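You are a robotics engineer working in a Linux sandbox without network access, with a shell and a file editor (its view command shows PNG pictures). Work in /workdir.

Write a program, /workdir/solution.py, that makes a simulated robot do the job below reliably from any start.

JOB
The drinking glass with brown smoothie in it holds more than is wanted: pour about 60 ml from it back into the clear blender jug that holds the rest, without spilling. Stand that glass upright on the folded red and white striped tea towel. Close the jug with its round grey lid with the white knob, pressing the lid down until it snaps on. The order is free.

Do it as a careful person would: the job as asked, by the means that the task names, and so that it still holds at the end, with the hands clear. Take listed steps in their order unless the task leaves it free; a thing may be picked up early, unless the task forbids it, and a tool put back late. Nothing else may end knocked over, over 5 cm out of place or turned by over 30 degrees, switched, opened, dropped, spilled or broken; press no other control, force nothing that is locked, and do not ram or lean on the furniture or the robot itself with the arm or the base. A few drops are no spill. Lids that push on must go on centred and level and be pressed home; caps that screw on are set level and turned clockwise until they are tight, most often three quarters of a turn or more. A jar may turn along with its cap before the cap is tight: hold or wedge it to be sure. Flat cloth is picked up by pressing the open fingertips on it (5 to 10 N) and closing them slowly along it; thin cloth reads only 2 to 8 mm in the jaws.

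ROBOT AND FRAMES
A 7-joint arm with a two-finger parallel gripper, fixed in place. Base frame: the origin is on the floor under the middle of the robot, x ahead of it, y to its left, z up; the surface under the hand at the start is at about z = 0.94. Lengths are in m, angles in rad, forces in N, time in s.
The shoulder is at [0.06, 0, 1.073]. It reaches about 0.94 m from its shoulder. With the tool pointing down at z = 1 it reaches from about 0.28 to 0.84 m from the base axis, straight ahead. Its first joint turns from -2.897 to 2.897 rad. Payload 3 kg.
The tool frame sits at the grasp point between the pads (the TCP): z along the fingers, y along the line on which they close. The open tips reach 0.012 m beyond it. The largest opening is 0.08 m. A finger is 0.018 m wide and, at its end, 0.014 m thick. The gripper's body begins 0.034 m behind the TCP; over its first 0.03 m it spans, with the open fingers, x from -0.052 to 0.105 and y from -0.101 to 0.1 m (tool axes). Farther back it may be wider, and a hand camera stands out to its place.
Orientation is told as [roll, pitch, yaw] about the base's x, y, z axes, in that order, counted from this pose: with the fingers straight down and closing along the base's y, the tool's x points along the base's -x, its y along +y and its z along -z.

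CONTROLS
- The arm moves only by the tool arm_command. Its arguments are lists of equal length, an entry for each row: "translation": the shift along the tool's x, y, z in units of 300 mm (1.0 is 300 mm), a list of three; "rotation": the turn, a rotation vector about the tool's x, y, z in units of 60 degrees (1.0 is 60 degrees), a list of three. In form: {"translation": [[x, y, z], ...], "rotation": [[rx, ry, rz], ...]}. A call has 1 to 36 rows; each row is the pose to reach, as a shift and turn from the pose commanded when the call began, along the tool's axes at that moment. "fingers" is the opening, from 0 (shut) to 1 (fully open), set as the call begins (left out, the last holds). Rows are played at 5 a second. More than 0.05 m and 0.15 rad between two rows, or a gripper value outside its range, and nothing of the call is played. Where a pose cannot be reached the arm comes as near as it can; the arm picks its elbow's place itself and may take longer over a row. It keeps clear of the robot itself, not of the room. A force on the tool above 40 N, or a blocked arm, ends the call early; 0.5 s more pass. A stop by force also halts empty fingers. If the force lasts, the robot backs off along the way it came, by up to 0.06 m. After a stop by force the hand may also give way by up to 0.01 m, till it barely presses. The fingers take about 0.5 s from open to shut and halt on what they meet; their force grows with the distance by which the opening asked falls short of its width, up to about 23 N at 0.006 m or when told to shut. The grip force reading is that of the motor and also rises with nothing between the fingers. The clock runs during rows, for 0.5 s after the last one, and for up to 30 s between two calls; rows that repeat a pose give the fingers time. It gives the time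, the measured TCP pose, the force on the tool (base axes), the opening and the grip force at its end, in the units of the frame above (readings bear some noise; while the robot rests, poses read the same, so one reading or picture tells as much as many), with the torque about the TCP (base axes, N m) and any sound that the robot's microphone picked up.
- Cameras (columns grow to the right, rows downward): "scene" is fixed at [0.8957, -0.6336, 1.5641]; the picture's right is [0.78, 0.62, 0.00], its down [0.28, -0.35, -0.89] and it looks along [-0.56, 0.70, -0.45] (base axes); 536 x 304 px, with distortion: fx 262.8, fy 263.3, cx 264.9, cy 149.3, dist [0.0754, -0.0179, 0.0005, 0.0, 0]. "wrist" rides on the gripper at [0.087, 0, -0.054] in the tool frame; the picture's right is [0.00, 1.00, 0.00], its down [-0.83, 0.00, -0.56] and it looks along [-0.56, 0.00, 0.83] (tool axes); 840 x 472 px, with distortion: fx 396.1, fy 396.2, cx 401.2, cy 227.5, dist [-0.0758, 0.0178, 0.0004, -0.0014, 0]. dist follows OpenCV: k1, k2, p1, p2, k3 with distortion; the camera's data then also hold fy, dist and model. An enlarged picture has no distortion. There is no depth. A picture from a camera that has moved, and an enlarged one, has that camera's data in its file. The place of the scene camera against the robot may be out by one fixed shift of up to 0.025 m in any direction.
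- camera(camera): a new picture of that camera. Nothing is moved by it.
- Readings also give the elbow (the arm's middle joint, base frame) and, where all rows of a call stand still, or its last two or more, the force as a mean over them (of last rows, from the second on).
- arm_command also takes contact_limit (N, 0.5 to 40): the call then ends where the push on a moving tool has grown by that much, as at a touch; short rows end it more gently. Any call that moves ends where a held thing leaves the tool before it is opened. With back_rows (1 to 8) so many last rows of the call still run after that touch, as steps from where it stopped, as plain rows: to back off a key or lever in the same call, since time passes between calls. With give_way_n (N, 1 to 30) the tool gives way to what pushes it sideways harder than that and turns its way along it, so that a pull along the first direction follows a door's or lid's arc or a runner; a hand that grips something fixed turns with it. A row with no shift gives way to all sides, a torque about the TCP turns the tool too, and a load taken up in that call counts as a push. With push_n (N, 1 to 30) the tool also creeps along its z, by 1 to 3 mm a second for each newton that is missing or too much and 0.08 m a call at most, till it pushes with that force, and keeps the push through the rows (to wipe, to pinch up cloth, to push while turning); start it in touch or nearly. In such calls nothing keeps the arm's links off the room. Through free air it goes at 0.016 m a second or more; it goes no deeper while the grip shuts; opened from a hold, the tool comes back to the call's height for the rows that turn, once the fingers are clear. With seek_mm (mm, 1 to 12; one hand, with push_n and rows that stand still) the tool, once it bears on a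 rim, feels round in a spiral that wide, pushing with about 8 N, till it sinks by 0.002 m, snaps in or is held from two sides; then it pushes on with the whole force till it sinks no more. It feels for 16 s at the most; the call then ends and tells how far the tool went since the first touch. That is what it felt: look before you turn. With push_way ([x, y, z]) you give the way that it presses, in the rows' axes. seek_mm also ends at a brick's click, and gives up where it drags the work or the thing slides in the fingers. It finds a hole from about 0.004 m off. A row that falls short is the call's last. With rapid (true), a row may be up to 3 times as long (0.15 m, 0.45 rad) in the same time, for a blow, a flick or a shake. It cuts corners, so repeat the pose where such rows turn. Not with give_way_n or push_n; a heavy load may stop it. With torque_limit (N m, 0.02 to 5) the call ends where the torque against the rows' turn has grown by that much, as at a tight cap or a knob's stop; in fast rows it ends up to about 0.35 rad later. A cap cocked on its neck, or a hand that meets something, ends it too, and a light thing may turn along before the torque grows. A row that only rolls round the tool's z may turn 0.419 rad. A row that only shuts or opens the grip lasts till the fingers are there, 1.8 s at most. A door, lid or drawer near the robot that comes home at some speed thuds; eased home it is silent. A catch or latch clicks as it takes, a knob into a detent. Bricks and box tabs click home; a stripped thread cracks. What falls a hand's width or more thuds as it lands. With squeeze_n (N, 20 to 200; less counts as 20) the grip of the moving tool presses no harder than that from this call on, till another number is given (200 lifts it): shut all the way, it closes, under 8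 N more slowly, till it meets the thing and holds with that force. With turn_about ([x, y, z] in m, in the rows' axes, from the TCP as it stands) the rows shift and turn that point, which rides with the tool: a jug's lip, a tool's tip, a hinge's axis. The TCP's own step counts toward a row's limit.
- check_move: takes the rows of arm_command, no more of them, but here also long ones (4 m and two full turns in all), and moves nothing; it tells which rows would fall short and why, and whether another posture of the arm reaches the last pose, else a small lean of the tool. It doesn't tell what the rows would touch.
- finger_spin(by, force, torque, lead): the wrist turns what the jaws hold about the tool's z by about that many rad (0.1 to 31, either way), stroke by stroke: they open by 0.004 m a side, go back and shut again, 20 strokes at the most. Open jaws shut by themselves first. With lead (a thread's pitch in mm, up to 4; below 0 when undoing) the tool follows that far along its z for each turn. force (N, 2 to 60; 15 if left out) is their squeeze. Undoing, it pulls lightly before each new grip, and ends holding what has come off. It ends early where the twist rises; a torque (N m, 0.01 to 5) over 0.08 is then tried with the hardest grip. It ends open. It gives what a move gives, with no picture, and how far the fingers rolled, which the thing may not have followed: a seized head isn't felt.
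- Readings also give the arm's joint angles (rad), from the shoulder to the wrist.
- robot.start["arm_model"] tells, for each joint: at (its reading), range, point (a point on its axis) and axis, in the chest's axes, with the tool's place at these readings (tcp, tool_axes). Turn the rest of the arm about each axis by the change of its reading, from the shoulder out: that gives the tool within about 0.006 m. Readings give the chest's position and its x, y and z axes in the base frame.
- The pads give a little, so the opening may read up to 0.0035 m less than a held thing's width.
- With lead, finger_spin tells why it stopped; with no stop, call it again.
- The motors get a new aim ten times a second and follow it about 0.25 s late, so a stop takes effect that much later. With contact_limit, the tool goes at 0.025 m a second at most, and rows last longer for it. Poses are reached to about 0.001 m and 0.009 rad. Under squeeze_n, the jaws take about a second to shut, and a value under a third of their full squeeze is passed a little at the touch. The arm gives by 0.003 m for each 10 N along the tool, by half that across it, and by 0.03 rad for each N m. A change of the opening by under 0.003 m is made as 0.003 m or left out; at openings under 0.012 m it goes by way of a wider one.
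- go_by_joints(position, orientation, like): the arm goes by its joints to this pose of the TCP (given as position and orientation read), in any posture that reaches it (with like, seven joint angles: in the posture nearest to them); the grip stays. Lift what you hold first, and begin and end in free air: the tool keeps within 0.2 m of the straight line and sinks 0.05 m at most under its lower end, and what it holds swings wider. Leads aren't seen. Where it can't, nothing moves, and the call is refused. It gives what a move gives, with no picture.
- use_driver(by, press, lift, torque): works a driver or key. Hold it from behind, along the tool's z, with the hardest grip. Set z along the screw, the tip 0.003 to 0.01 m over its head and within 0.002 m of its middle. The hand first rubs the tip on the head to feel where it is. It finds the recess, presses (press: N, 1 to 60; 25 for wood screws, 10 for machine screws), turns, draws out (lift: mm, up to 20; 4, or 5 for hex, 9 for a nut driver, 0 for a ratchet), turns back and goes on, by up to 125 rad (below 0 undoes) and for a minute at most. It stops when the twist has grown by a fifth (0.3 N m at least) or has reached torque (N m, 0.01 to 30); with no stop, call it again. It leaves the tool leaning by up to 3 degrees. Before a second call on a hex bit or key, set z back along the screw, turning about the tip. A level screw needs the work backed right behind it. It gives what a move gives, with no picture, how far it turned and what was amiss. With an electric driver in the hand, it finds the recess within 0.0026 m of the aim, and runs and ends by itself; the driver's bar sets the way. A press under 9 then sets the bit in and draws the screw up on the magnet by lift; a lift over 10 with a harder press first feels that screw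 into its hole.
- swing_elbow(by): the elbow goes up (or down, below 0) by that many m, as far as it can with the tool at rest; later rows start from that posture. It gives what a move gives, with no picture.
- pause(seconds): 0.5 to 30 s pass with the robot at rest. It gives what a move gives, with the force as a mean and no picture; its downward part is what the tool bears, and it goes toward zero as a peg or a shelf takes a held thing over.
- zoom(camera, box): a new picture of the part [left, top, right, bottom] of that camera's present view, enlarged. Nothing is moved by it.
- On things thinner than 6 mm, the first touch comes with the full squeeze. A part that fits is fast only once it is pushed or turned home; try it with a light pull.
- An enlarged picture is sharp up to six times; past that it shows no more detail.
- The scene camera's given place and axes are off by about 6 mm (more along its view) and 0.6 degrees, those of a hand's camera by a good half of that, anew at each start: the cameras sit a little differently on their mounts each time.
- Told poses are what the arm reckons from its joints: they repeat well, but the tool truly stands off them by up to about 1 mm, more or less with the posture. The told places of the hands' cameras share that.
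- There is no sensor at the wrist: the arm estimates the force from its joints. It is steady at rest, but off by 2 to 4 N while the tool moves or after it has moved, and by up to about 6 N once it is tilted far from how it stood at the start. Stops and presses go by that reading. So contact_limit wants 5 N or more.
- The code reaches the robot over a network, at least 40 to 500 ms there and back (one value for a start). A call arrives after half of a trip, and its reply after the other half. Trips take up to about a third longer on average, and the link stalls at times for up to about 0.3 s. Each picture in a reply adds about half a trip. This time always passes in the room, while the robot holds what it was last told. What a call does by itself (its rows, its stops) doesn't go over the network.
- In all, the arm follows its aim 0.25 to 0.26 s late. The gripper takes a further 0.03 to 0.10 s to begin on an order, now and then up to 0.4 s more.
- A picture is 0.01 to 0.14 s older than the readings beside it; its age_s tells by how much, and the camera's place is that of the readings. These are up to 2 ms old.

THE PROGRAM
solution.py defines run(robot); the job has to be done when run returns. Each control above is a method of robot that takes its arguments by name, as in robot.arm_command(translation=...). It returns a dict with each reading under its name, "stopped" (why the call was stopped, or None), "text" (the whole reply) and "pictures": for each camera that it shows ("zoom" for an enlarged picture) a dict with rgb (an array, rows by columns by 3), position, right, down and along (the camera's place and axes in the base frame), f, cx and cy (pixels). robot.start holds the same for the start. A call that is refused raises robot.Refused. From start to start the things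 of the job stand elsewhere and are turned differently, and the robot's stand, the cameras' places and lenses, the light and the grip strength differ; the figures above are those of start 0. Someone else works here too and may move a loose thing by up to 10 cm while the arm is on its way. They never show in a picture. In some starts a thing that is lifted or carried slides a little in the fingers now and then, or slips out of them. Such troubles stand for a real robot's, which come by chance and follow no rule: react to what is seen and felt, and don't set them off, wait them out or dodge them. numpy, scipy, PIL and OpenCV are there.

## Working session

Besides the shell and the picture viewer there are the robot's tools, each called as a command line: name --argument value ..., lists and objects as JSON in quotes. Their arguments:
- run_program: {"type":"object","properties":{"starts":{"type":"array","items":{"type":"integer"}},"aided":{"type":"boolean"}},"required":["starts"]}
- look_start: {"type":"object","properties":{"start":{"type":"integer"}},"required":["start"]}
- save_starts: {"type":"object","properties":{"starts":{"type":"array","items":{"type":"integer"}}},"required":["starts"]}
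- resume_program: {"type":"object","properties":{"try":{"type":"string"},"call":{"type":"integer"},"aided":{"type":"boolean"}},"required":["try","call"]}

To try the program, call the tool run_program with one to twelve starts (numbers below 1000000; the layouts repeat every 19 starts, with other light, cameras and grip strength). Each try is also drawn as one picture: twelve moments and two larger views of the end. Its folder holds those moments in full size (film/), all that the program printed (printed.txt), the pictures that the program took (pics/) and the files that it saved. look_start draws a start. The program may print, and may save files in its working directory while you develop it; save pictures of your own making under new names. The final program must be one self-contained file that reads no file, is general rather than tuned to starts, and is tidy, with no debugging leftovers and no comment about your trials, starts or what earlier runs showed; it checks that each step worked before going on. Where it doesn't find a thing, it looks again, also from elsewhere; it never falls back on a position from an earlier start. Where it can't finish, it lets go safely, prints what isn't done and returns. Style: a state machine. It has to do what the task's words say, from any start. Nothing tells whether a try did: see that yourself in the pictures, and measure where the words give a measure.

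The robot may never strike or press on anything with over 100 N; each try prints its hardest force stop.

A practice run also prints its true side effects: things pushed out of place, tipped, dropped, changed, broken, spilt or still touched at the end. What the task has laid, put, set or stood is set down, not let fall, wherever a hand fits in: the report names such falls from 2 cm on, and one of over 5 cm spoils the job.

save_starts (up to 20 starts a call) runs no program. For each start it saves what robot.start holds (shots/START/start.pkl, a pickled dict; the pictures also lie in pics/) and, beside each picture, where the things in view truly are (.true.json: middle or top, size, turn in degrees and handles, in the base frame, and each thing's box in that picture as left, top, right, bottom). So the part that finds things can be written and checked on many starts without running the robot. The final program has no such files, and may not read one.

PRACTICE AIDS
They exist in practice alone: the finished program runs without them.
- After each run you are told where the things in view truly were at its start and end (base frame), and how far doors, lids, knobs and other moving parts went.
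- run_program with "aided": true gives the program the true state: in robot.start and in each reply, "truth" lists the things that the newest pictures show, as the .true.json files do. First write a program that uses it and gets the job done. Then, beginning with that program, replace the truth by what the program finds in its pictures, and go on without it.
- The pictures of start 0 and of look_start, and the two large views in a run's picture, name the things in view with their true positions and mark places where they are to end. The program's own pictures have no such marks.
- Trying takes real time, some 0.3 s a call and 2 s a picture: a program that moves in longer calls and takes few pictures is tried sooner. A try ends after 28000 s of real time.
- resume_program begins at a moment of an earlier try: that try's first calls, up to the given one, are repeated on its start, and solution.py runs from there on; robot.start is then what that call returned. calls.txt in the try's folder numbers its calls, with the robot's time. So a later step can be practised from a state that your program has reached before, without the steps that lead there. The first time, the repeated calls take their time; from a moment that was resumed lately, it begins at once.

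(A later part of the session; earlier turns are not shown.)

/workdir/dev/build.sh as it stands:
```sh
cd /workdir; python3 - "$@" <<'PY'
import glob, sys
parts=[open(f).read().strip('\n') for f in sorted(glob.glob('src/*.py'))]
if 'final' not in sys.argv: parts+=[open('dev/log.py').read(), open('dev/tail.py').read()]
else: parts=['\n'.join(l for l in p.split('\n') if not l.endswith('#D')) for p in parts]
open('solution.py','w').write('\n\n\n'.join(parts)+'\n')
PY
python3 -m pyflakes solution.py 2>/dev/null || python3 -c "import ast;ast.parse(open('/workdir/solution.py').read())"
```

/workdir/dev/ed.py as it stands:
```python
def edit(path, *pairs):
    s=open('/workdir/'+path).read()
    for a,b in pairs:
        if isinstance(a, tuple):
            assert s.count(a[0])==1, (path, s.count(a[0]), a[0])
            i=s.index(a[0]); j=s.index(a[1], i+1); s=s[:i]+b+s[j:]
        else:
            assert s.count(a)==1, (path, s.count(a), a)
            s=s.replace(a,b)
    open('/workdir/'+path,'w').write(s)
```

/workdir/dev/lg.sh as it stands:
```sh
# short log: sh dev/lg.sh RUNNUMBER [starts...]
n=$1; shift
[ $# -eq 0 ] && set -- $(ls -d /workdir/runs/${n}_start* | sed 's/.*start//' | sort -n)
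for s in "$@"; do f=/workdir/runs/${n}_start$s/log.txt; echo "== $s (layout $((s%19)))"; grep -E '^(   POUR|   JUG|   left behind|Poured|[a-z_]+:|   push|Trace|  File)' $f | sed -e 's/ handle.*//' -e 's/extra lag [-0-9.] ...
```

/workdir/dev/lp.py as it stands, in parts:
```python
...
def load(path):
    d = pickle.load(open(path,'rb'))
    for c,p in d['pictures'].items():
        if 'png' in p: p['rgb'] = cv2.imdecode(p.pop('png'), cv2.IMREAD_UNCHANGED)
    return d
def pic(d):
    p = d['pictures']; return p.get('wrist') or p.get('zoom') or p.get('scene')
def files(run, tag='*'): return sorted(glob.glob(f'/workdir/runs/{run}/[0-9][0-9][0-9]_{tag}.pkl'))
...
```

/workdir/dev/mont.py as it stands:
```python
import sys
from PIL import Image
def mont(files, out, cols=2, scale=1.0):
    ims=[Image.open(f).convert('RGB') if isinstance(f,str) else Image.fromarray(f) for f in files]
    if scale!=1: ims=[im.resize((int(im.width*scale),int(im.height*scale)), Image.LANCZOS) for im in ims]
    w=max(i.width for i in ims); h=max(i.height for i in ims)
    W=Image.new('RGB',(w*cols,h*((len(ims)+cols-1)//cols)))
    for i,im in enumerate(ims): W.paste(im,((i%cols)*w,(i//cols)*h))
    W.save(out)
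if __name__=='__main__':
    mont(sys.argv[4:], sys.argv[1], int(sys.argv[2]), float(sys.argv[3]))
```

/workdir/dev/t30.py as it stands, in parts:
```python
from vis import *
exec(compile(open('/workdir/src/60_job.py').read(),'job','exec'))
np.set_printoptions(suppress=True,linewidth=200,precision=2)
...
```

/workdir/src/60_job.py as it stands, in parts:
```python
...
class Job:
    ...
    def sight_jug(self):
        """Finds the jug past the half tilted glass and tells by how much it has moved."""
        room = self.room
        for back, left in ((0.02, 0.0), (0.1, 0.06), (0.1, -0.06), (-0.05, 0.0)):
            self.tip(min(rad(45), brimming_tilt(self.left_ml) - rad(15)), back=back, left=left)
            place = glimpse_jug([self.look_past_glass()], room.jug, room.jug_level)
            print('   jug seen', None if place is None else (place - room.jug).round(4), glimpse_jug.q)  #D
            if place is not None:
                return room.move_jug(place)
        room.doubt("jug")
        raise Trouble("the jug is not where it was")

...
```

```bash
cd /workdir; LINES_MAX=20 sh dev/lg.sh 029
```

```text
== 0 (layout 0)
POUR from 91.8 aim 33.4 reached 78.12 expected 31.5 left 32.6 poured 59.3|JUG SAYS 59.2|push [-3.46 -3.7  13.59] snap|left behind [ 1.5  0.  21.4] 0.72|Poured about 59 ml. The job is done.|
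survey take_glass carry_glass check_amount pour carry_glass check_amount pour check_amount stand_glass take_lid seat_lid seat_lid press_lid inspect 
== 1 (layout 1)
POUR from 99.3 aim 40.8 reached 76.88 expected 36.8 left 36.3 poured 63.0|JUG SAYS 64.1|push [ 1.92 -0.09 13.51] snap|left behind [ 1.2  0.1 18. ] 0.8|Poured about 63 ml. The job is done.|
survey take_glass carry_glass check_amount pour carry_glass check_amount pour check_amount stand_glass take_lid seat_lid seat_lid press_lid inspect 
== 2 (layout 2)
POUR from 91.8 aim 33.2 reached 77.95 expected 32.4 left 32.3 poured 59.4|JUG SAYS 60.3|seat_lid: the jug is not where it was|push [-3.17  2.18 13.76] |left behind [-0.1  1.2 18.2] 0.79|JUG SAYS 60.9|push [ 1.06 -0.97 13.54] snap|left behind [-1.7  0.1 18.7] 0.73|Poured about 59 ml. The job is done.|
survey take_glass take_glass carry_glass check_amount stand_glass take_glass carry_glass check_amount pour carry_glass check_amount pour check_amount stand_glass take_lid seat_lid recover put_lid_back recover survey take_lid seat_lid press_lid inspect 
== 3 (layout 3)
POUR from 86.3 aim 27.8 reached 79.86 expected 24.4 left 25.8 poured 60.4|JUG SAYS 59.5|seat_lid: the jug is not where it was|push [-2.4   0.17 14.17] |left behind [  0.  -20.1  19.1] 0.82|push [-3.65  2.68 19.64] |push [-6.48  4.32 29.26] |left behind [ 0.1  0.6 18.4] 0.81|JUG SAYS 64.0|push [ 1.06 -0.07 13.44] |push [ 1.32  0.56 20.86] snap|left behind [-0.8  0.8 19.6] 0.73|Poured about 59 ml. The job is done.|
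survey take_glass carry_glass check_amount pour carry_glass check_amount pour check_amount stand_glass take_lid seat_lid recover put_lid_back recover survey take_lid seat_lid press_lid inspect 
== 4 (layout 4)
POUR from 102.6 aim 44.2 reached 76.17 expected 40.5 left 42.1 poured 60.6|JUG SAYS 60.6|push [-0.62 -0.79 13.81] snap|left behind [-2.7 -1.  18.7] 0.79|Poured about 60 ml. The job is done.|
survey take_glass carry_glass check_amount pour carry_glass check_amount pour check_amount stand_glass take_lid seat_lid seat_lid press_lid inspect 
== 5 (layout 5)
POUR from 90.2 aim 31.8 reached 78.21 expected 31.4 left 31.4 poured 58.9|JUG SAYS 62.2|push [ 0.06  3.4  13.08] snap|left behind [ 0.6 -4.1 19.7] 0.67|Poured about 59 ml. The job is done.|
survey take_glass carry_glass check_amount pour carry_glass check_amount pour check_amount stand_glass take_lid seat_lid seat_lid press_lid inspect 
== 6 (layout 6)
POUR from 86.4 aim 27.8 reached 79.71 expected 25.1 left 25.6 poured 60.6|JUG SAYS 58.7|push [-1.03 -0.12 13.29] snap|left behind [-3.1  1.2 17.9] 0.67|Poured about 61 ml. The job is done.|
survey take_glass carry_glass check_amount pour carry_glass check_amount pour check_amount stand_glass take_lid seat_lid seat_lid press_lid inspect 
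== 7 (layout 7)
pour: a move ended early (out of reach)|stand_glass: the towel is not where it was|POUR from 92.7 aim 34.1 reached 77.69 expected 33.5 left 34.5 poured 58.1|JUG SAYS 60.5|push [ 1.46 -0.7  13.62] |push [ 3.49  1.71 21.04] snap|left behind [ 0.6  0.9 18.8] 0.65|Poured about 58 ml. The job is done.|
survey take_glass carry_glass check_amount pour recover stand_glass recover put_glass_back START stand_glass take_lid seat_lid seat_lid press_lid inspect 
```

```bash
cd /workdir; for s in 2 3; do grep -nE -B8 -A3 'seat_lid: ' runs/029_start$s/log.txt | cut -c1-150; ls runs/029_start$s | grep seat_lid; done; grep -nE -B14 -A14 'pour: ' runs/029_start7/log.txt | cut -c1-150; cat dev/lp.py
```

```text
97-   lid [ 0.5809 -0.271   0.94  ] 0.0007
98-   lid grip [-0.   1.2 19.6] [89.4  0.3] 0.0377 0.9
99-seat_lid 377.7
100-MOVED: jug [-0.031  0.07   0.   ]
101-   route 30 0 1.79 160.0
102-   lid grip [-0.7  0.1 19.5] [89.6  0.1] 0.0377 0.83
103-   lid grip [ 0.2 -0.3 19.8] [89.4 -0.1] 0.0377 0.93
104-   jug seen None (0.36, 0.13)
105:seat_lid: the jug is not where it was
106-recover 388.1
107-put_lid_back 392.5
108-   route 20 2 2.08 140.0
056_seat_lid.pkl
057_seat_lid.pkl
075_seat_lid.pkl
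076_seat_lid.pkl
077_seat_lid.pkl
71-   lid [ 0.6309 -0.222   0.94  ] 0.001
72-   lid grip [-0.   1.5 19.2] [89.3 -0.2] 0.0372 0.88
73-seat_lid 203.3
74-MOVED: jug [ 0.028 -0.095  0.   ]
75-   route 27 3 1.47 135.0
76-   lid grip [-0.3  0.7 19.2] [89.5 -0.2] 0.0372 0.88
77-   lid grip [-0.2 -0.3 19.1] [89.3 -0.6] 0.0372 0.86
78-   jug seen None (0.1, 0.06)
79:seat_lid: the jug is not where it was
80-recover 211.6
81-put_lid_back 214.5
82-   route 13 1 7.25 120.0
043_seat_lid.pkl
044_seat_lid.pkl
063_seat_lid.pkl
064_seat_lid.pkl
065_seat_lid.pkl
21-   glass [0.884  0.1295 0.94  ] 0.0005
22-   glass [0.8832 0.1301 0.94  ] 0.001
23-   grip [53.   0.7 -4.1] [14.6  0. ] 0.0746 True tilt 0.7 V 92.1 (0.57, 0.49, 0.66, 14.6)
24-   grip [53.1  0.8 -4. ] [14.5  0.1] 0.0746 True tilt 0.6 V 92.5 (0.63, 0.63, 0.67, 14.3)
25-carry_glass 109.0
26-MOVED: jug [-0.074  0.042  0.   ]
27-   route 68 2 1.11 87.0
28-   grip [52.9  0.8 -4.4] [14.6  0. ] 0.0746 True tilt 0.2 V 92.7 (0.66, 0.66, 0.71, 15.1)
29-check_amount 115.8
30-pour 115.8
31-   grip [53.1  0.6 -4.3] [14.5 -0.1] 0.0746 True tilt 45.2 V 93.3 (0.75, 0.75, 0.79, 14.6)
32-   jug seen None (0.1, 0.24)
33-   grip [52.5  0.6 -4.1] [14.5  0. ] 0.0746 True tilt 45.1 V 96.2 (0.77, 0.77, 0.81, 14.6)
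34-   jug seen None (0.09, 0.11)
35:pour: a move ended early (out of reach)
36-recover 124.5
37-stand_glass 128.8
38-MOVED: towel [-0.002 -0.092  0.   ]
39-   route 84 0 0.74 127.0
40-   grip [52.9  0.7 -4.7] [14.5  0. ] 0.0746 True tilt 21.5 V 92.7 (0.78, 0.78, 0.65, 14.5)
41-   towel None (0.42, np.float64(0.057))
42-stand_glass: the towel is not where it was
43-recover 137.3
44-put_glass_back 140.3
45-   route 48 0 0.68 57.0
46-   grip [53.   0.8 -4.2] [14.7  0.1] 0.0746 True tilt 0.2 V 92.0 (0.61, 0.6, 0.66, 14.6)
47-   touch True 0.0001 [ 4.  -2.3 -3.3] 
48-survey 160.6
49-   route 0 0 0.7 180.0
import pickle, glob, sys, cv2, numpy as np
sys.path.insert(0,'/workdir/dev')
from mont import mont
def load(path):
    d = pickle.load(open(path,'rb'))
    for c,p in d['pictures'].items():
        if 'png' in p: p['rgb'] = cv2.imdecode(p.pop('png'), cv2.IMREAD_UNCHANGED)
    return d
def pic(d):
    p = d['pictures']; return p.get('wrist') or p.get('zoom') or p.get('scene')
def files(run, tag='*'): return sorted(glob.glob(f'/workdir/runs/{run}/[0-9][0-9][0-9]_{tag}.pkl'))
if __name__=='__main__':
    fs = files(sys.argv[1]); idx = [int(i) for i in sys.argv[4:]] or range(len(fs))
    mont([pic(load(fs[i]))['rgb'] for i in idx], '/workdir/pics/a.png', int(sys.argv[2]), float(sys.argv[3]))
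```

```bash
cd /workdir; python3 - <<'EOF'
import sys; sys.path.insert(0,'dev')
from lp import *
ims=[pic(load(files(r)[i]))['rgb'] for r,i in (('029_start2',56),('029_start2',57),('029_start3',43),('029_start3',44))]
fs=files('029_start7','pour')[:2]; ims+=[pic(load(f))['rgb'] for f in fs]
mont(ims,'/workdir/pics/a.png',2,0.7)
EOF
```

```text
(no output)
```

View /workdir/pics/a.png

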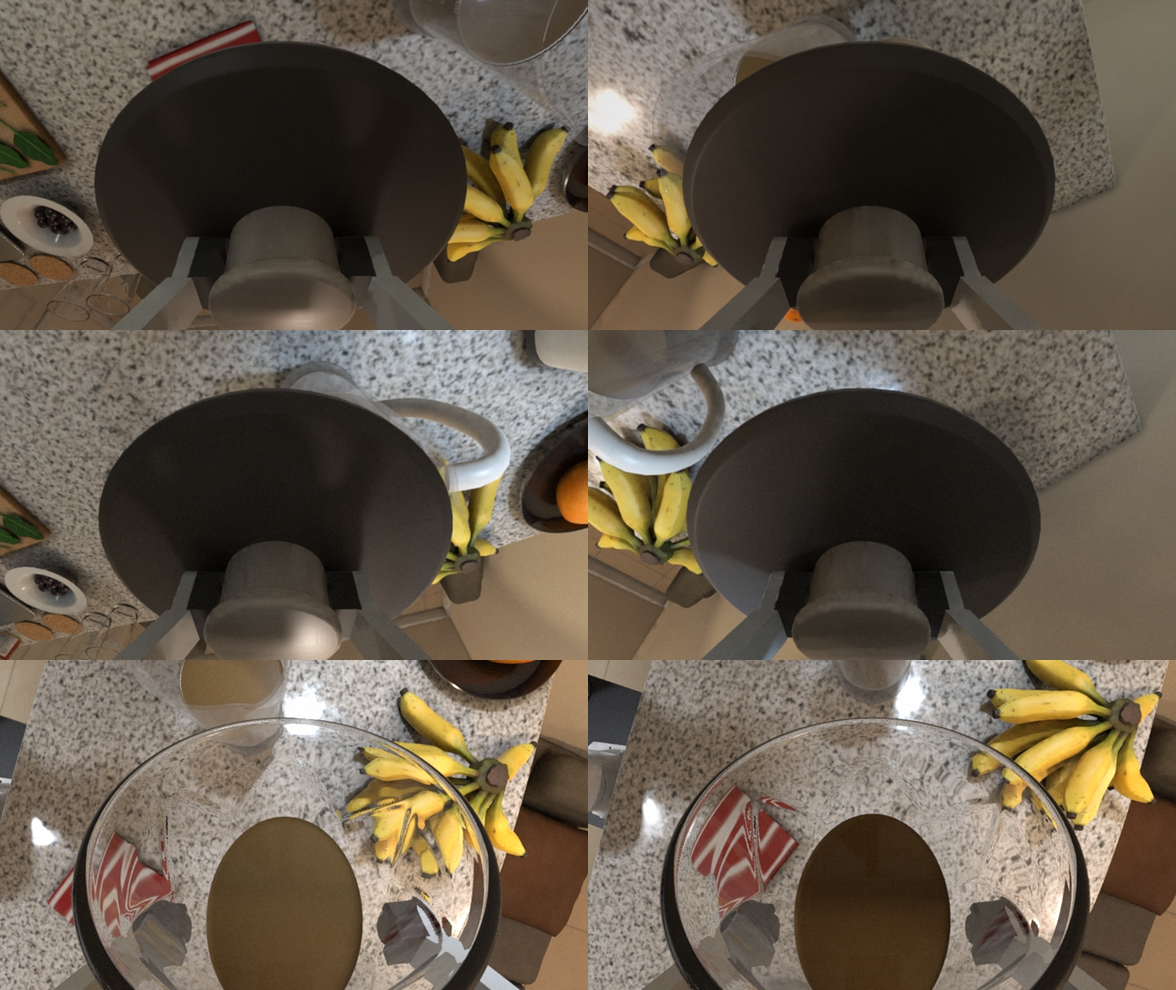

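```bash
cd /workdir; python3 - <<'EOF'
import sys; sys.path.insert(0,'dev')
from ed import edit
edit('src/60_job.py',
('((0.02, 0.0), (0.1, 0.06), (0.1, -0.06), (-0.05, 0.0))','((0.02, 0.0), (-0.05, 0.0), (0.1, 0.06), (0.1, -0.06))'))
EOF
sh dev/build.sh; df -h /workdir | tail -1; du -sh runs
```

```text
/dev/vda        252G  7.2G   74G   9% /
5.8G	runs
```

run_program --starts '[77,78,79,80,81,82,83,84,85,86,87,88]'

```text
start 77: the program ran to its end; ended at 286 s after 126 calls; force stops 0; side effects: none; picture: runs/030_start77/film.png
truly, at the start (base frame, m): patterned glass middle [0.761, -0.256, 0.997], turned 23.0 degrees; blender jug middle [0.369, 0.252, 1.063], turned 75.0 degrees; folded tea towel middle [0.403, -0.044, 0.948], turned 78.0 degrees
truly, at the end (base frame, m): patterned glass middle [0.403, -0.042, 1.013], turned 96.0 degrees; blender jug middle [0.369, 0.252, 1.063], turned 75.0 degrees; folded tea towel middle [0.403, -0.044, 0.948], turned 78.0 degrees; blender lid middle [0.375, 0.274, 1.2], turned 43.0 degrees
truly, parts that move: kitchen light dimmer knob turns from 0 (shut) to 270 (open) degrees: 270 at the start, 270 to 270 on the way, 270 at the end; drive coupling turns from 0 (shut) to 360 (open) degrees: 0 at the start, 0 to 0 on the way, 0 at the end; blender speed dial turns from 0 (shut) to 135 (open) degrees: 0 at the start, 0 to 0 on the way, 0 at the end; pulse button slides from 0 (shut) to 4 (open) mm: -0 at the start, -0 to -0 on the way, -0 at the end

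start 78: the program ran to its end; ended at 310 s after 130 calls; force stops 0; side effects: none; picture: runs/030_start78/film.png
truly, at the start (base frame, m): patterned glass middle [0.887, -0.204, 0.997], turned 75.0 degrees; blender jug middle [0.486, 0.262, 1.063], turned -11.0 degrees; folded tea towel middle [0.573, -0.045, 0.948], turned 5.0 degrees
truly, at the end (base frame, m): patterned glass middle [0.575, -0.054, 1.013], turned 174.0 degrees; blender jug middle [0.486, 0.262, 1.063], turned -11.0 degrees; folded tea towel middle [0.572, -0.044, 0.948], turned 5.0 degrees; blender lid middle [0.509, 0.258, 1.199], turned 27.0 degrees; spinach leaf middle [0.568, -0.374, 0.959], turned 21.0 degrees
truly, parts that move: drive coupling turns from 0 (shut) to 360 (open) degrees: 0 at the start, 0 to 0 on the way, 0 at the end; blender speed dial turns from 0 (shut) to 135 (open) degrees: 0 at the start, 0 to 0 on the way, 0 at the end; pulse button slides from 0 (shut) to 4 (open) mm: -0 at the start, -0 to -0 on the way, -0 at the end

start 79: the program ran to its end; ended at 264 s after 124 calls; force stops 0; side effects: none; picture: runs/030_start79/film.png
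truly, at the start (base frame, m): patterned glass middle [0.863, -0.095, 0.997], turned -165.0 degrees; blender jug middle [0.625, 0.287, 1.063], turned -92.0 degrees; folded tea towel middle [0.677, -0.016, 0.948], turned -80.0 degrees
truly, at the end (base frame, m): patterned glass middle [0.68, -0.017, 1.013], turned -131.0 degrees; blender jug middle [0.628, 0.281, 1.063], turned -92.0 degrees; folded tea towel middle [0.678, -0.015, 0.948], turned -80.0 degrees; blender lid middle [0.628, 0.258, 1.199], turned 55.0 degrees
truly, parts that move: drive coupling turns from 0 (shut) to 360 (open) degrees: 0 at the start, 0 to 0 on the way, 0 at the end; blender speed dial turns from 0 (shut) to 135 (open) degrees: 0 at the start, 0 to 0 on the way, 0 at the end; pulse button slides from 0 (shut) to 4 (open) mm: -0 at the start, -0 to -0 on the way, -0 at the end

start 80: the program ran to its end; ended at 282 s after 127 calls; force stops 0; side effects: none; picture: runs/030_start80/film.png
truly, at the start (base frame, m): patterned glass middle [0.643, -0.038, 0.997], turned 58.0 degrees; blender jug middle [0.435, 0.225, 1.063], turned 133.0 degrees; folded tea towel middle [0.294, -0.213, 0.948], turned -113.0 degrees
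truly, at the end (base frame, m): patterned glass middle [0.294, -0.214, 1.013], turned 70.0 degrees; blender jug middle [0.435, 0.225, 1.063], turned 133.0 degrees; folded tea towel middle [0.294, -0.213, 0.948], turned -113.0 degrees
truly, parts that move: kitchen light dimmer knob turns from 0 (shut) to 270 (open) degrees: 270 at the start, 270 to 270 on the way, 270 at the end; drive coupling turns from 0 (shut) to 360 (open) degrees: 0 at the start, 0 to 0 on the way, 0 at the end; blender speed dial turns from 0 (shut) to 135 (open) degrees: 0 at the start, 0 to 0 on the way, 0 at the end; pulse button slides from 0 (shut) to 4 (open) mm: -0 at the start, -0 to -0 on the way, -0 at the end

start 81: the program ran to its end; ended at 395 s after 200 calls; force stops 0; side effects: none; picture: runs/030_start81/film.png
truly, at the start (base frame, m): patterned glass middle [0.592, -0.1, 0.997], turned 174.0 degrees; blender jug middle [0.399, 0.342, 1.063], turned 70.0 degrees; folded tea towel middle [0.383, -0.203, 0.948], turned -167.0 degrees
truly, at the end (base frame, m): patterned glass middle [0.381, -0.202, 1.013], turned 162.0 degrees; blender jug middle [0.401, 0.349, 1.063], turned 70.0 degrees; folded tea towel middle [0.383, -0.203, 0.948], turned -167.0 degrees; spinach leaf middle [0.493, -0.413, 0.96], turned -101.0 degrees; spinach leaf middle [0.568, -0.374, 0.959], turned 21.0 degrees; spinach leaf middle [0.567, -0.441, 0.959], turned 38.0 degrees; wooden board middle [0.535, -0.472, 0.948], turned -90.0 degrees
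truly, parts that move: drive coupling turns from 0 (shut) to 360 (open) degrees: 0 at the start, 0 to 0 on the way, 0 at the end; blender speed dial turns from 0 (shut) to 135 (open) degrees: 0 at the start, 0 to 0 on the way, 0 at the end; pulse button slides from 0 (shut) to 4 (open) mm: -0 at the start, -0 to -0 on the way, -0 at the end

start 82: the program ran to its end; ended at 333 s after 147 calls; force stops 0; side effects: none; picture: runs/030_start82/film.png
truly, at the start (base frame, m): patterned glass middle [0.612, 0.06, 0.997], turned -68.0 degrees; blender jug middle [0.537, 0.285, 1.063], turned 48.0 degrees; folded tea towel middle [0.365, -0.084, 0.948], turned 164.0 degrees
truly, at the end (base frame, m): patterned glass middle [0.363, -0.082, 1.013], turned -94.0 degrees; blender jug middle [0.536, 0.285, 1.063], turned 48.0 degrees; folded tea towel middle [0.365, -0.084, 0.948], turned 164.0 degrees
truly, parts that move: drive coupling turns from 0 (shut) to 360 (open) degrees: 0 at the start, 0 to 0 on the way, 0 at the end; blender speed dial turns from 0 (shut) to 135 (open) degrees: 0 at the start, 0 to 0 on the way, 0 at the end; pulse button slides from 0 (shut) to 4 (open) mm: -0 at the start, -0 to -0 on the way, -0 at the end

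start 83: the program ran to its end; ended at 286 s after 129 calls; force stops 0; side effects: none; picture: runs/030_start83/film.png
truly, at the start (base frame, m): patterned glass middle [0.884, 0.13, 0.997], turned -57.0 degrees; blender jug middle [0.513, 0.361, 1.063], turned -31.0 degrees; folded tea towel middle [0.411, 0.001, 0.948], turned 159.0 degrees
truly, at the end (base frame, m): patterned glass middle [0.41, 0.001, 1.013], turned -36.0 degrees; blender jug middle [0.513, 0.361, 1.063], turned -31.0 degrees; folded tea towel middle [0.411, 0.001, 0.948], turned 159.0 degrees; blender lid middle [0.533, 0.349, 1.199], turned 34.0 degrees
truly, parts that move: drive coupling turns from 0 (shut) to 360 (open) degrees: 0 at the start, 0 to 0 on the way, 0 at the end; blender speed dial turns from 0 (shut) to 135 (open) degrees: 0 at the start, 0 to 0 on the way, 0 at the end; pulse button slides from 0 (shut) to 4 (open) mm: -0 at the start, -0 to -0 on the way, -0 at the end

start 84: the program ran to its end; ended at 310 s after 131 calls; force stops 0; side effects: none; picture: runs/030_start84/film.png
truly, at the start (base frame, m): patterned glass middle [0.721, -0.183, 0.997], turned -101.0 degrees; blender jug middle [0.596, 0.351, 1.063], turned 69.0 degrees; folded tea towel middle [0.515, 0.042, 0.948], turned 126.0 degrees
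truly, at the end (base frame, m): patterned glass middle [0.513, 0.042, 1.013], turned -74.0 degrees; blender jug middle [0.596, 0.351, 1.063], turned 69.0 degrees; folded tea towel middle [0.515, 0.042, 0.948], turned 126.0 degrees; blender lid middle [0.604, 0.373, 1.199], turned 32.0 degrees
truly, parts that move: drive coupling turns from 0 (shut) to 360 (open) degrees: 0 at the start, 0 to 0 on the way, 0 at the end; blender speed dial turns from 0 (shut) to 135 (open) degrees: 0 at the start, 0 to 0 on the way, 0 at the end; pulse button slides from 0 (shut) to 4 (open) mm: -0 at the start, -0 to -0 on the way, -0 at the end

start 85: the program ran to its end; ended at 265 s after 124 calls; force stops 0; side effects: none; picture: runs/030_start85/film.png
truly, at the start (base frame, m): patterned glass middle [0.421, -0.564, 0.997], turned 20.0 degrees; blender jug middle [0.675, -0.154, 1.063], turned -42.0 degrees; folded tea towel middle [0.272, -0.148, 0.948], turned 53.0 degrees
truly, at the end (base frame, m): patterned glass middle [0.276, -0.154, 1.013], turned 135.0 degrees; blender jug middle [0.675, -0.154, 1.063], turned -42.0 degrees; folded tea towel middle [0.272, -0.148, 0.948], turned 53.0 degrees; blender lid middle [0.692, -0.169, 1.199], turned 5.0 degrees
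truly, parts that move: kitchen light dimmer knob turns from 0 (shut) to 270 (open) degrees: 270 at the start, 270 to 270 on the way, 270 at the end; second light switch rocker turns from -7 (shut) to 7 (open) degrees: 7 at the start, 7 to 7 on the way, 7 at the end; light switch rocker turns from -7 (shut) to 7 (open) degrees: 7 at the start, 7 to 7 on the way, 7 at the end; drive coupling turns from 0 (shut) to 360 (open) degrees: 0 at the start, 0 to 0 on the way, 0 at the end; blender speed dial turns from 0 (shut) to 135 (open) degrees: 0 at the start, 0 to 0 on the way, 0 at the end; pulse button slides from 0 (shut) to 4 (open) mm: -0 at the start, -0 to -0 on the way, -0 at the end

start 86: the program ran to its end; ended at 231 s after 124 calls; force stops 0; side effects: none; picture: runs/030_start86/film.png
truly, at the start (base frame, m): patterned glass middle [0.817, 0.04, 0.997], turned -153.0 degrees; blender jug middle [0.547, 0.137, 1.063], turned 99.0 degrees; folded tea towel middle [0.436, -0.234, 0.948], turned -78.0 degrees
truly, at the end (base frame, m): patterned glass middle [0.434, -0.234, 1.013], turned 152.0 degrees; blender jug middle [0.547, 0.137, 1.063], turned 99.0 degrees; folded tea towel middle [0.436, -0.234, 0.948], turned -78.0 degrees; spinach leaf middle [0.543, -0.463, 0.96], turned -101.0 degrees; spinach leaf middle [0.618, -0.424, 0.959], turned 21.0 degrees; spinach leaf middle [0.617, -0.491, 0.959], turned 38.0 degrees
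truly, parts that move: kitchen light dimmer knob turns from 0 (shut) to 270 (open) degrees: 270 at the start, 270 to 270 on the way, 270 at the end; drive coupling turns from 0 (shut) to 360 (open) degrees: 0 at the start, 0 to 0 on the way, 0 at the end; pulse button slides from 0 (shut) to 4 (open) mm: -0 at the start, -0 to -0 on the way, -0 at the end; blender speed dial turns from 0 (shut) to 135 (open) degrees: 0 at the start, 0 to 0 on the way, 0 at the end

start 87: the program ran to its end; ended at 281 s after 143 calls; force stops 0; side effects: none; picture: runs/030_start87/film.png
truly, at the start (base frame, m): patterned glass middle [0.904, -0.026, 0.997], turned -3.0 degrees; blender jug middle [0.42, 0.233, 1.063], turned 22.0 degrees; folded tea towel middle [0.292, -0.168, 0.948], turned 2.0 degrees
truly, at the end (base frame, m): patterned glass middle [0.291, -0.166, 1.013], turned 52.0 degrees; blender jug middle [0.42, 0.233, 1.063], turned 22.0 degrees; folded tea towel middle [0.292, -0.168, 0.948], turned 2.0 degrees
truly, parts that move: kitchen light dimmer knob turns from 0 (shut) to 270 (open) degrees: 270 at the start, 270 to 270 on the way, 270 at the end; drive coupling turns from 0 (shut) to 360 (open) degrees: 0 at the start, 0 to 0 on the way, 0 at the end; blender speed dial turns from 0 (shut) to 135 (open) degrees: 0 at the start, 0 to 0 on the way, 0 at the end; pulse button slides from 0 (shut) to 4 (open) mm: -0 at the start, -0 to -0 on the way, -0 at the end

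start 88: the program did not end by itself; ended at 98 s after 47 calls; force stops 0; side effects: none; picture: runs/030_start88/film.png
truly, at the start (base frame, m): patterned glass middle [0.872, 0.012, 0.997], turned 35.0 degrees; blender jug middle [0.547, 0.181, 1.063], turned 17.0 degrees; folded tea towel middle [0.288, 0.119, 0.948], turned 123.0 degrees
truly, at the end (base frame, m): patterned glass middle [0.872, 0.012, 0.997], turned 35.0 degrees; blender jug middle [0.547, 0.181, 1.063], turned 17.0 degrees; folded tea towel middle [0.288, 0.119, 0.948], turned 123.0 degrees; banana middle [0.849, 0.274, 1.037], turned -90.0 degrees; banana middle [0.804, 0.289, 1.026], turned -90.0 degrees; blender lid middle [0.58, -0.27, 0.964], turned -90.0 degrees
truly, parts that move: drive coupling turns from 0 (shut) to 360 (open) degrees: 0 at the start, 0 to 0 on the way, 0 at the end; blender speed dial turns from 0 (shut) to 135 (open) degrees: 0 at the start, 0 to 0 on the way, 0 at the end; pulse button slides from 0 (shut) to 4 (open) mm: -0 at the start, -0 to -0 on the way, -0 at the end
```

```bash
cd /workdir; sh dev/lg.sh 030 | sed -e 's/POUR from \([0-9.]*\) aim[^|]*poured/P \1 ->/g' -e 's/push \[[^]]*\]/push/g'
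```

```text
== 77 (layout 1)
P 93.6 -> 60.1|JUG SAYS 59.6|push snap|left behind [ 0.6  1.3 17.2] 0.73|Poured about 60 ml. The job is done.|
START END 
== 78 (layout 2)
P 99.2 -> 58.9|JUG SAYS 62.5|push snap|left behind [ 0.   2.3 18.8] 0.75|Poured about 59 ml. The job is done.|
START END 
== 79 (layout 3)
P 90.6 -> 58.0|JUG SAYS 62.5|push snap|left behind [-2.  -6.5 20. ] 0.78|Poured about 58 ml. The job is done.|
START END 
== 80 (layout 4)
P 100.1 -> 61.2|JUG SAYS 64.1|push snap|left behind [-0.6  1.3 18.8] 0.68|Poured about 61 ml. The job is done.|
START END 
== 81 (layout 5)
P 103.3 -> 58.4|JUG SAYS 59.6|seat_lid: the lid does not come to rest where it should|push |left behind [-0.5 -0.6 18. ] 0.8|JUG SAYS 64.0|push snap|left behind [ 1.3  6.9 20. ] 0.73|Poured about 59 ml. The job is done.|
START stand_glass take_lid seat_lid recover put_lid_back recover survey take_lid seat_lid press_lid inspect 
== 82 (layout 6)
P 95.9 -> 59.4|JUG SAYS 62.8|push snap|left behind [ 3.   2.2 18.6] 0.75|Poured about 60 ml. The job is done.|
survey take_glass take_glass carry_glass check_amount pour check_amount END 
== 83 (layout 7)
P 97.9 -> 60.7|JUG SAYS 61.2|push |push snap|left behind [ 0.4  2.9 17.7] 0.79|Poured about 61 ml. The job is done.|
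START END 
== 84 (layout 8)
P 103.4 -> 59.4|JUG SAYS 93.6|push |push snap|left behind [-2.1  1.4 18.4] 0.8|Poured about 59 ml. The job is done.|
START END 
== 85 (layout 9)
P 100.9 -> 59.5|JUG SAYS 76.9|push |push snap|left behind [ 1.1  1.6 18.2] 0.76|Poured about 59 ml. The job is done.|
START END 
== 86 (layout 10)
P 92.4 -> 59.1|JUG SAYS 59.1|push snap|left behind [-1.1  3.4 17.8] 0.8|Poured about 59 ml. The job is done.|
START END 
== 87 (layout 11)
P 100.3 -> 36.2|P 63.5 -> 58.9|JUG SAYS 60.0|push |push snap|left behind [-7.9  1.4 18.5] 0.69|Poured about 59 ml. The job is done.|
START pour check_amount END 
== 88 (layout 12)

survey 
```

```bash
cd /workdir; cat runs/030_start88/printed.txt | tail -30; cat runs/030_start88/log.txt; tail -8 runs/030_start88/trace.txt | cut -c1-200; tail -3 runs/030_start88/calls.txt; ls runs/030_start88
```

```text
survey 0.0
   route 0 0 0.65 62.0
   route 0 0 0.14 62.0
   route 0 0 0.34 62.0
   route 0 0 0.54 62.0
   route 0 0 0.79 62.0
   route 0 0 1.44 62.0
   route 0 0 2.42 62.0
   route 365 5 2.23 256.0
   jug (array([0.5686, 0.1866, 0.94  ]), np.float64(0.14077560300584607))
   found [0.8705 0.0096 0.94  ] 0.0 [ 0.5791 -0.2713  0.94  ] 0.0 [0.291  0.1215 0.94  ] [0.5686 0.1866 0.94  ] 0.14077560300584607 3.420845333908886 [ 0.005   0.0034  0.0043 -0.007  -0.0009  0.004 ]
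   route 313 1 0.27 224.0
   route 288 0 0.16 211.0
   route 433 1 0.49 302.0
   route 433 1 0.06 302.0
arm_command n=11 {} t=82.9 p=[0.3878, 0.0112, 1.2962] F=[1.0, 2.5, 2.4] gap=0.0801 q=[-0.29, -0.415, 0.421, 1.881, -0.262, 2.08, -0.826]  
picture 14 survey
arm_command n=12 {} t=87.4 p=[0.2103, 0.2991, 1.2969] F=[-2.6, -0.7, -2.2] gap=0.0801 q=[0.101, -0.539, 0.843, 1.805, -0.059, 2.128, -0.885]  
picture 15 survey
arm_command n=18 {} t=93.2 p=[0.7421, 0.1371, 1.2957] F=[-2.2, 3.5, -0.9] gap=0.0801 q=[-0.22, 0.405, 0.787, 1.182, -0.857, 1.501, -1.841]  
picture 16 survey
arm_command n=8 {} t=97.1 p=[0.7531, -0.0541, 1.2959] F=[0.0, 1.4, 0.6] gap=0.0801 q=[-0.449, 0.387, 0.71, 1.183, -0.822, 1.489, -1.852]  
picture 17 survey
45 94.7 s check_move
46 97.1 s arm_command
47 97.3 s camera
000_start.pkl
001_survey.pkl
002_survey.pkl
003_survey.pkl
004_survey.pkl
005_survey.pkl
006_survey.pkl
007_survey.pkl
008_survey.pkl
009_survey.pkl
010_survey.pkl
011_survey.pkl
012_survey.pkl
013_survey.pkl
014_survey.pkl
015_survey.pkl
016_survey.pkl
017_survey.pkl
calls.txt
film
film.png
log.txt
pics
printed.txt
solution.py
trace.txt
```

```bash
cd /workdir; grep -nE -B22 -A3 'seat_lid: ' runs/030_start81/log.txt | cut -c1-150; grep -E 'jug|JUG' runs/030_start81/log.txt | cut -c1-150; for s in 84 85; do grep -E '   jug|JUG' runs/030_start$s/log.txt | cut -c1-150; done
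```

```text
38-   grip [52.   0.1 -3.2] [14.6  0.1] 0.0745 True tilt 0.4 V 45.3 (0.7, 0.7, 0.79, 14.4)
39-   towel [-0.0005  0.001   0.    ] (0.45, np.float64(0.009))
40-   grip [51.9  0.2 -3.2] [14.7  0.1] 0.0745 True tilt 0.1 V 44.8 (0.75, 0.75, 0.73, 14.6)
41-   touch True -0.0015 [1.4 3.2 1.3] 
42-   glass [ 0.3776 -0.2033  0.94  ] 0.0009
43-   towel [-0.002 -0.003  0.   ] (0.73, np.float64(0.003))
44-take_lid 178.7
45-   route 48 0 0.42 69.0
46-   jug (array([0.4063, 0.3615, 0.94  ]), np.float64(0.14743192740448624))
47-   JUG SAYS 59.6 handle None
48-   route 6 0 0.42 97.0
49-   lid [ 0.5781 -0.2716  0.94  ] 0.0007
50-   lid [ 0.578  -0.2717  0.94  ] 0.0002
51-   lid grip [-0.1 -0.4 18.4] [89.5  0.3] 0.0377 0.79
52-seat_lid 203.3
53-   route 24 0 1.5 138.0
54-   lid grip [ 1.  -0.4 18.5] [89.6  0.2] 0.0377 0.86
55-   lid grip [ 1.1  0.7 19. ] [89.7 -0.4] 0.0377 0.87
56-   jug seen [0.0017 0.0029 0.    ] (0.59, 0.59)
57-   lid grip [ 1.5  0.4 18.4] [89.8 -0.1] 0.0377 0.92
58-   touch True 0.0079 [2.1 2.3 1.5] 
59-   touch True 0.0078 [1.  3.7 0.7] 
60:seat_lid: the lid does not come to rest where it should
61-recover 222.3
62-put_lid_back 225.4
63-   route 1 1 2.4 80.0
   jug (array([0.4061, 0.3619, 0.94  ]), np.float64(0.14153535081557989))
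   jug seen [0.    0.001 0.   ] (0.69, 0.74)
   jug (array([0.4063, 0.3615, 0.94  ]), np.float64(0.14743192740448624))
   JUG SAYS 59.6 handle None
   jug seen [0.0017 0.0029 0.    ] (0.59, 0.59)
   jug (array([0.4069, 0.361 , 0.94  ]), np.float64(0.14780272070699552))
   jug (array([0.407 , 0.3611, 0.94  ]), np.float64(0.14786944100416408))
   JUG SAYS 64.0 handle None
   jug seen [0.0004 0.0007 0.    ] (0.58, 0.62)
   lid on jug [0.4091 0.367  0.94  ]
   jug (array([0.6038, 0.3759, 0.94  ]), np.float64(0.13901107434095272))
   jug seen [-0.001  -0.0004  0.    ] (0.36, 0.31)
   jug (array([0.6035, 0.3743, 0.94  ]), np.float64(0.14827386575911353))
   JUG SAYS 93.6 handle 4.328416544945937
   jug seen [0.0005 0.0024 0.    ] (0.54, 0.48)
   jug (array([ 0.6933, -0.1704,  0.94  ]), np.float64(0.1410276365988251))
   jug seen None (0.24, 0.31)
   jug seen [0.0013 0.0003 0.    ] (0.44, 0.32)
   jug (array([ 0.6928, -0.1711,  0.94  ]), np.float64(0.14863863545473616))
   JUG SAYS 76.9 handle 2.4085543677521746
   jug seen [0.0012 0.0018 0.    ] (0.49, 0.48)
```

```bash
cd /workdir; for s in 77 78 79 80 81 82 83 84 85 86 87 88; do d=runs/030_start$s; echo $s $(stat -c %y $d/000_start.pkl | cut -c12-19) $(stat -c %y $d/log.txt | cut -c12-19) $(stat -c %y $d/trace.txt | cut -c12-19) $(stat -c %y $d/film.png | cut -c12-19); done; ls -la --time-style=full-iso runs/030_start88 | tail -12; dmesg 2>/dev/null | tail -20; free -m; cat /sys/fs/cgroup/memory.events 2>/dev/null; cat /sys/fs/cgroup/memory.max 2>/dev/null
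```

```text
77 04:44:25 04:54:00 04:54:00 00:00:00
78 04:44:44 04:54:29 04:54:28 00:00:00
79 04:44:24 04:54:12 04:54:11 00:00:00
80 04:44:45 04:54:08 04:54:07 00:00:00
81 04:44:11 04:54:19 04:54:18 00:00:00
82 04:44:45 04:54:21 04:54:20 00:00:00
83 04:44:11 04:54:15 04:54:14 00:00:00
84 04:44:09 04:54:26 04:54:25 00:00:00
85 04:44:45 04:54:04 04:54:03 00:00:00
86 04:44:11 04:52:21 04:52:20 00:00:00
87 04:44:26 04:54:37 04:54:37 00:00:00
88 04:44:26 04:48:10 04:48:12 00:00:00
-rw-r--r--   1 agent agent  688163 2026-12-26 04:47:56.123371955 +0000 014_survey.pkl
-rw-r--r--   1 agent agent  593045 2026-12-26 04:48:00.892757739 +0000 015_survey.pkl
-rw-r--r--   1 agent agent  702607 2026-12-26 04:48:07.090439004 +0000 016_survey.pkl
-rw-r--r--   1 agent agent  709690 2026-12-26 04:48:12.970899492 +0000 017_survey.pkl
-rw-r--r--   1 agent agent     927 1970-01-01 00:00:00.000000000 +0000 calls.txt
drwxr-xr-x   2 agent agent    4096 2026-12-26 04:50:07.727366045 +0000 film
-rw-r--r--   1 agent agent 1426399 1970-01-01 00:00:00.000000000 +0000 film.png
-rw-r--r--   1 agent agent     576 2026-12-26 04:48:10.855371294 +0000 log.txt
drwxr-xr-x   2 agent agent    4096 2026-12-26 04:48:12.841275982 +0000 pics
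-rw-r--r--   1 agent agent       0 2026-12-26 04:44:24.162495463 +0000 printed.txt
-rw-r--r--   1 agent agent   92216 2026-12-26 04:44:23.775535669 +0000 solution.py
-rw-r--r--   1 agent agent    3783 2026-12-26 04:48:12.970899492 +0000 trace.txt
               total        used        free      shared  buff/cache   available
Mem:            3984         376        2787          13        1055        3608
Swap:              0           0           0
```

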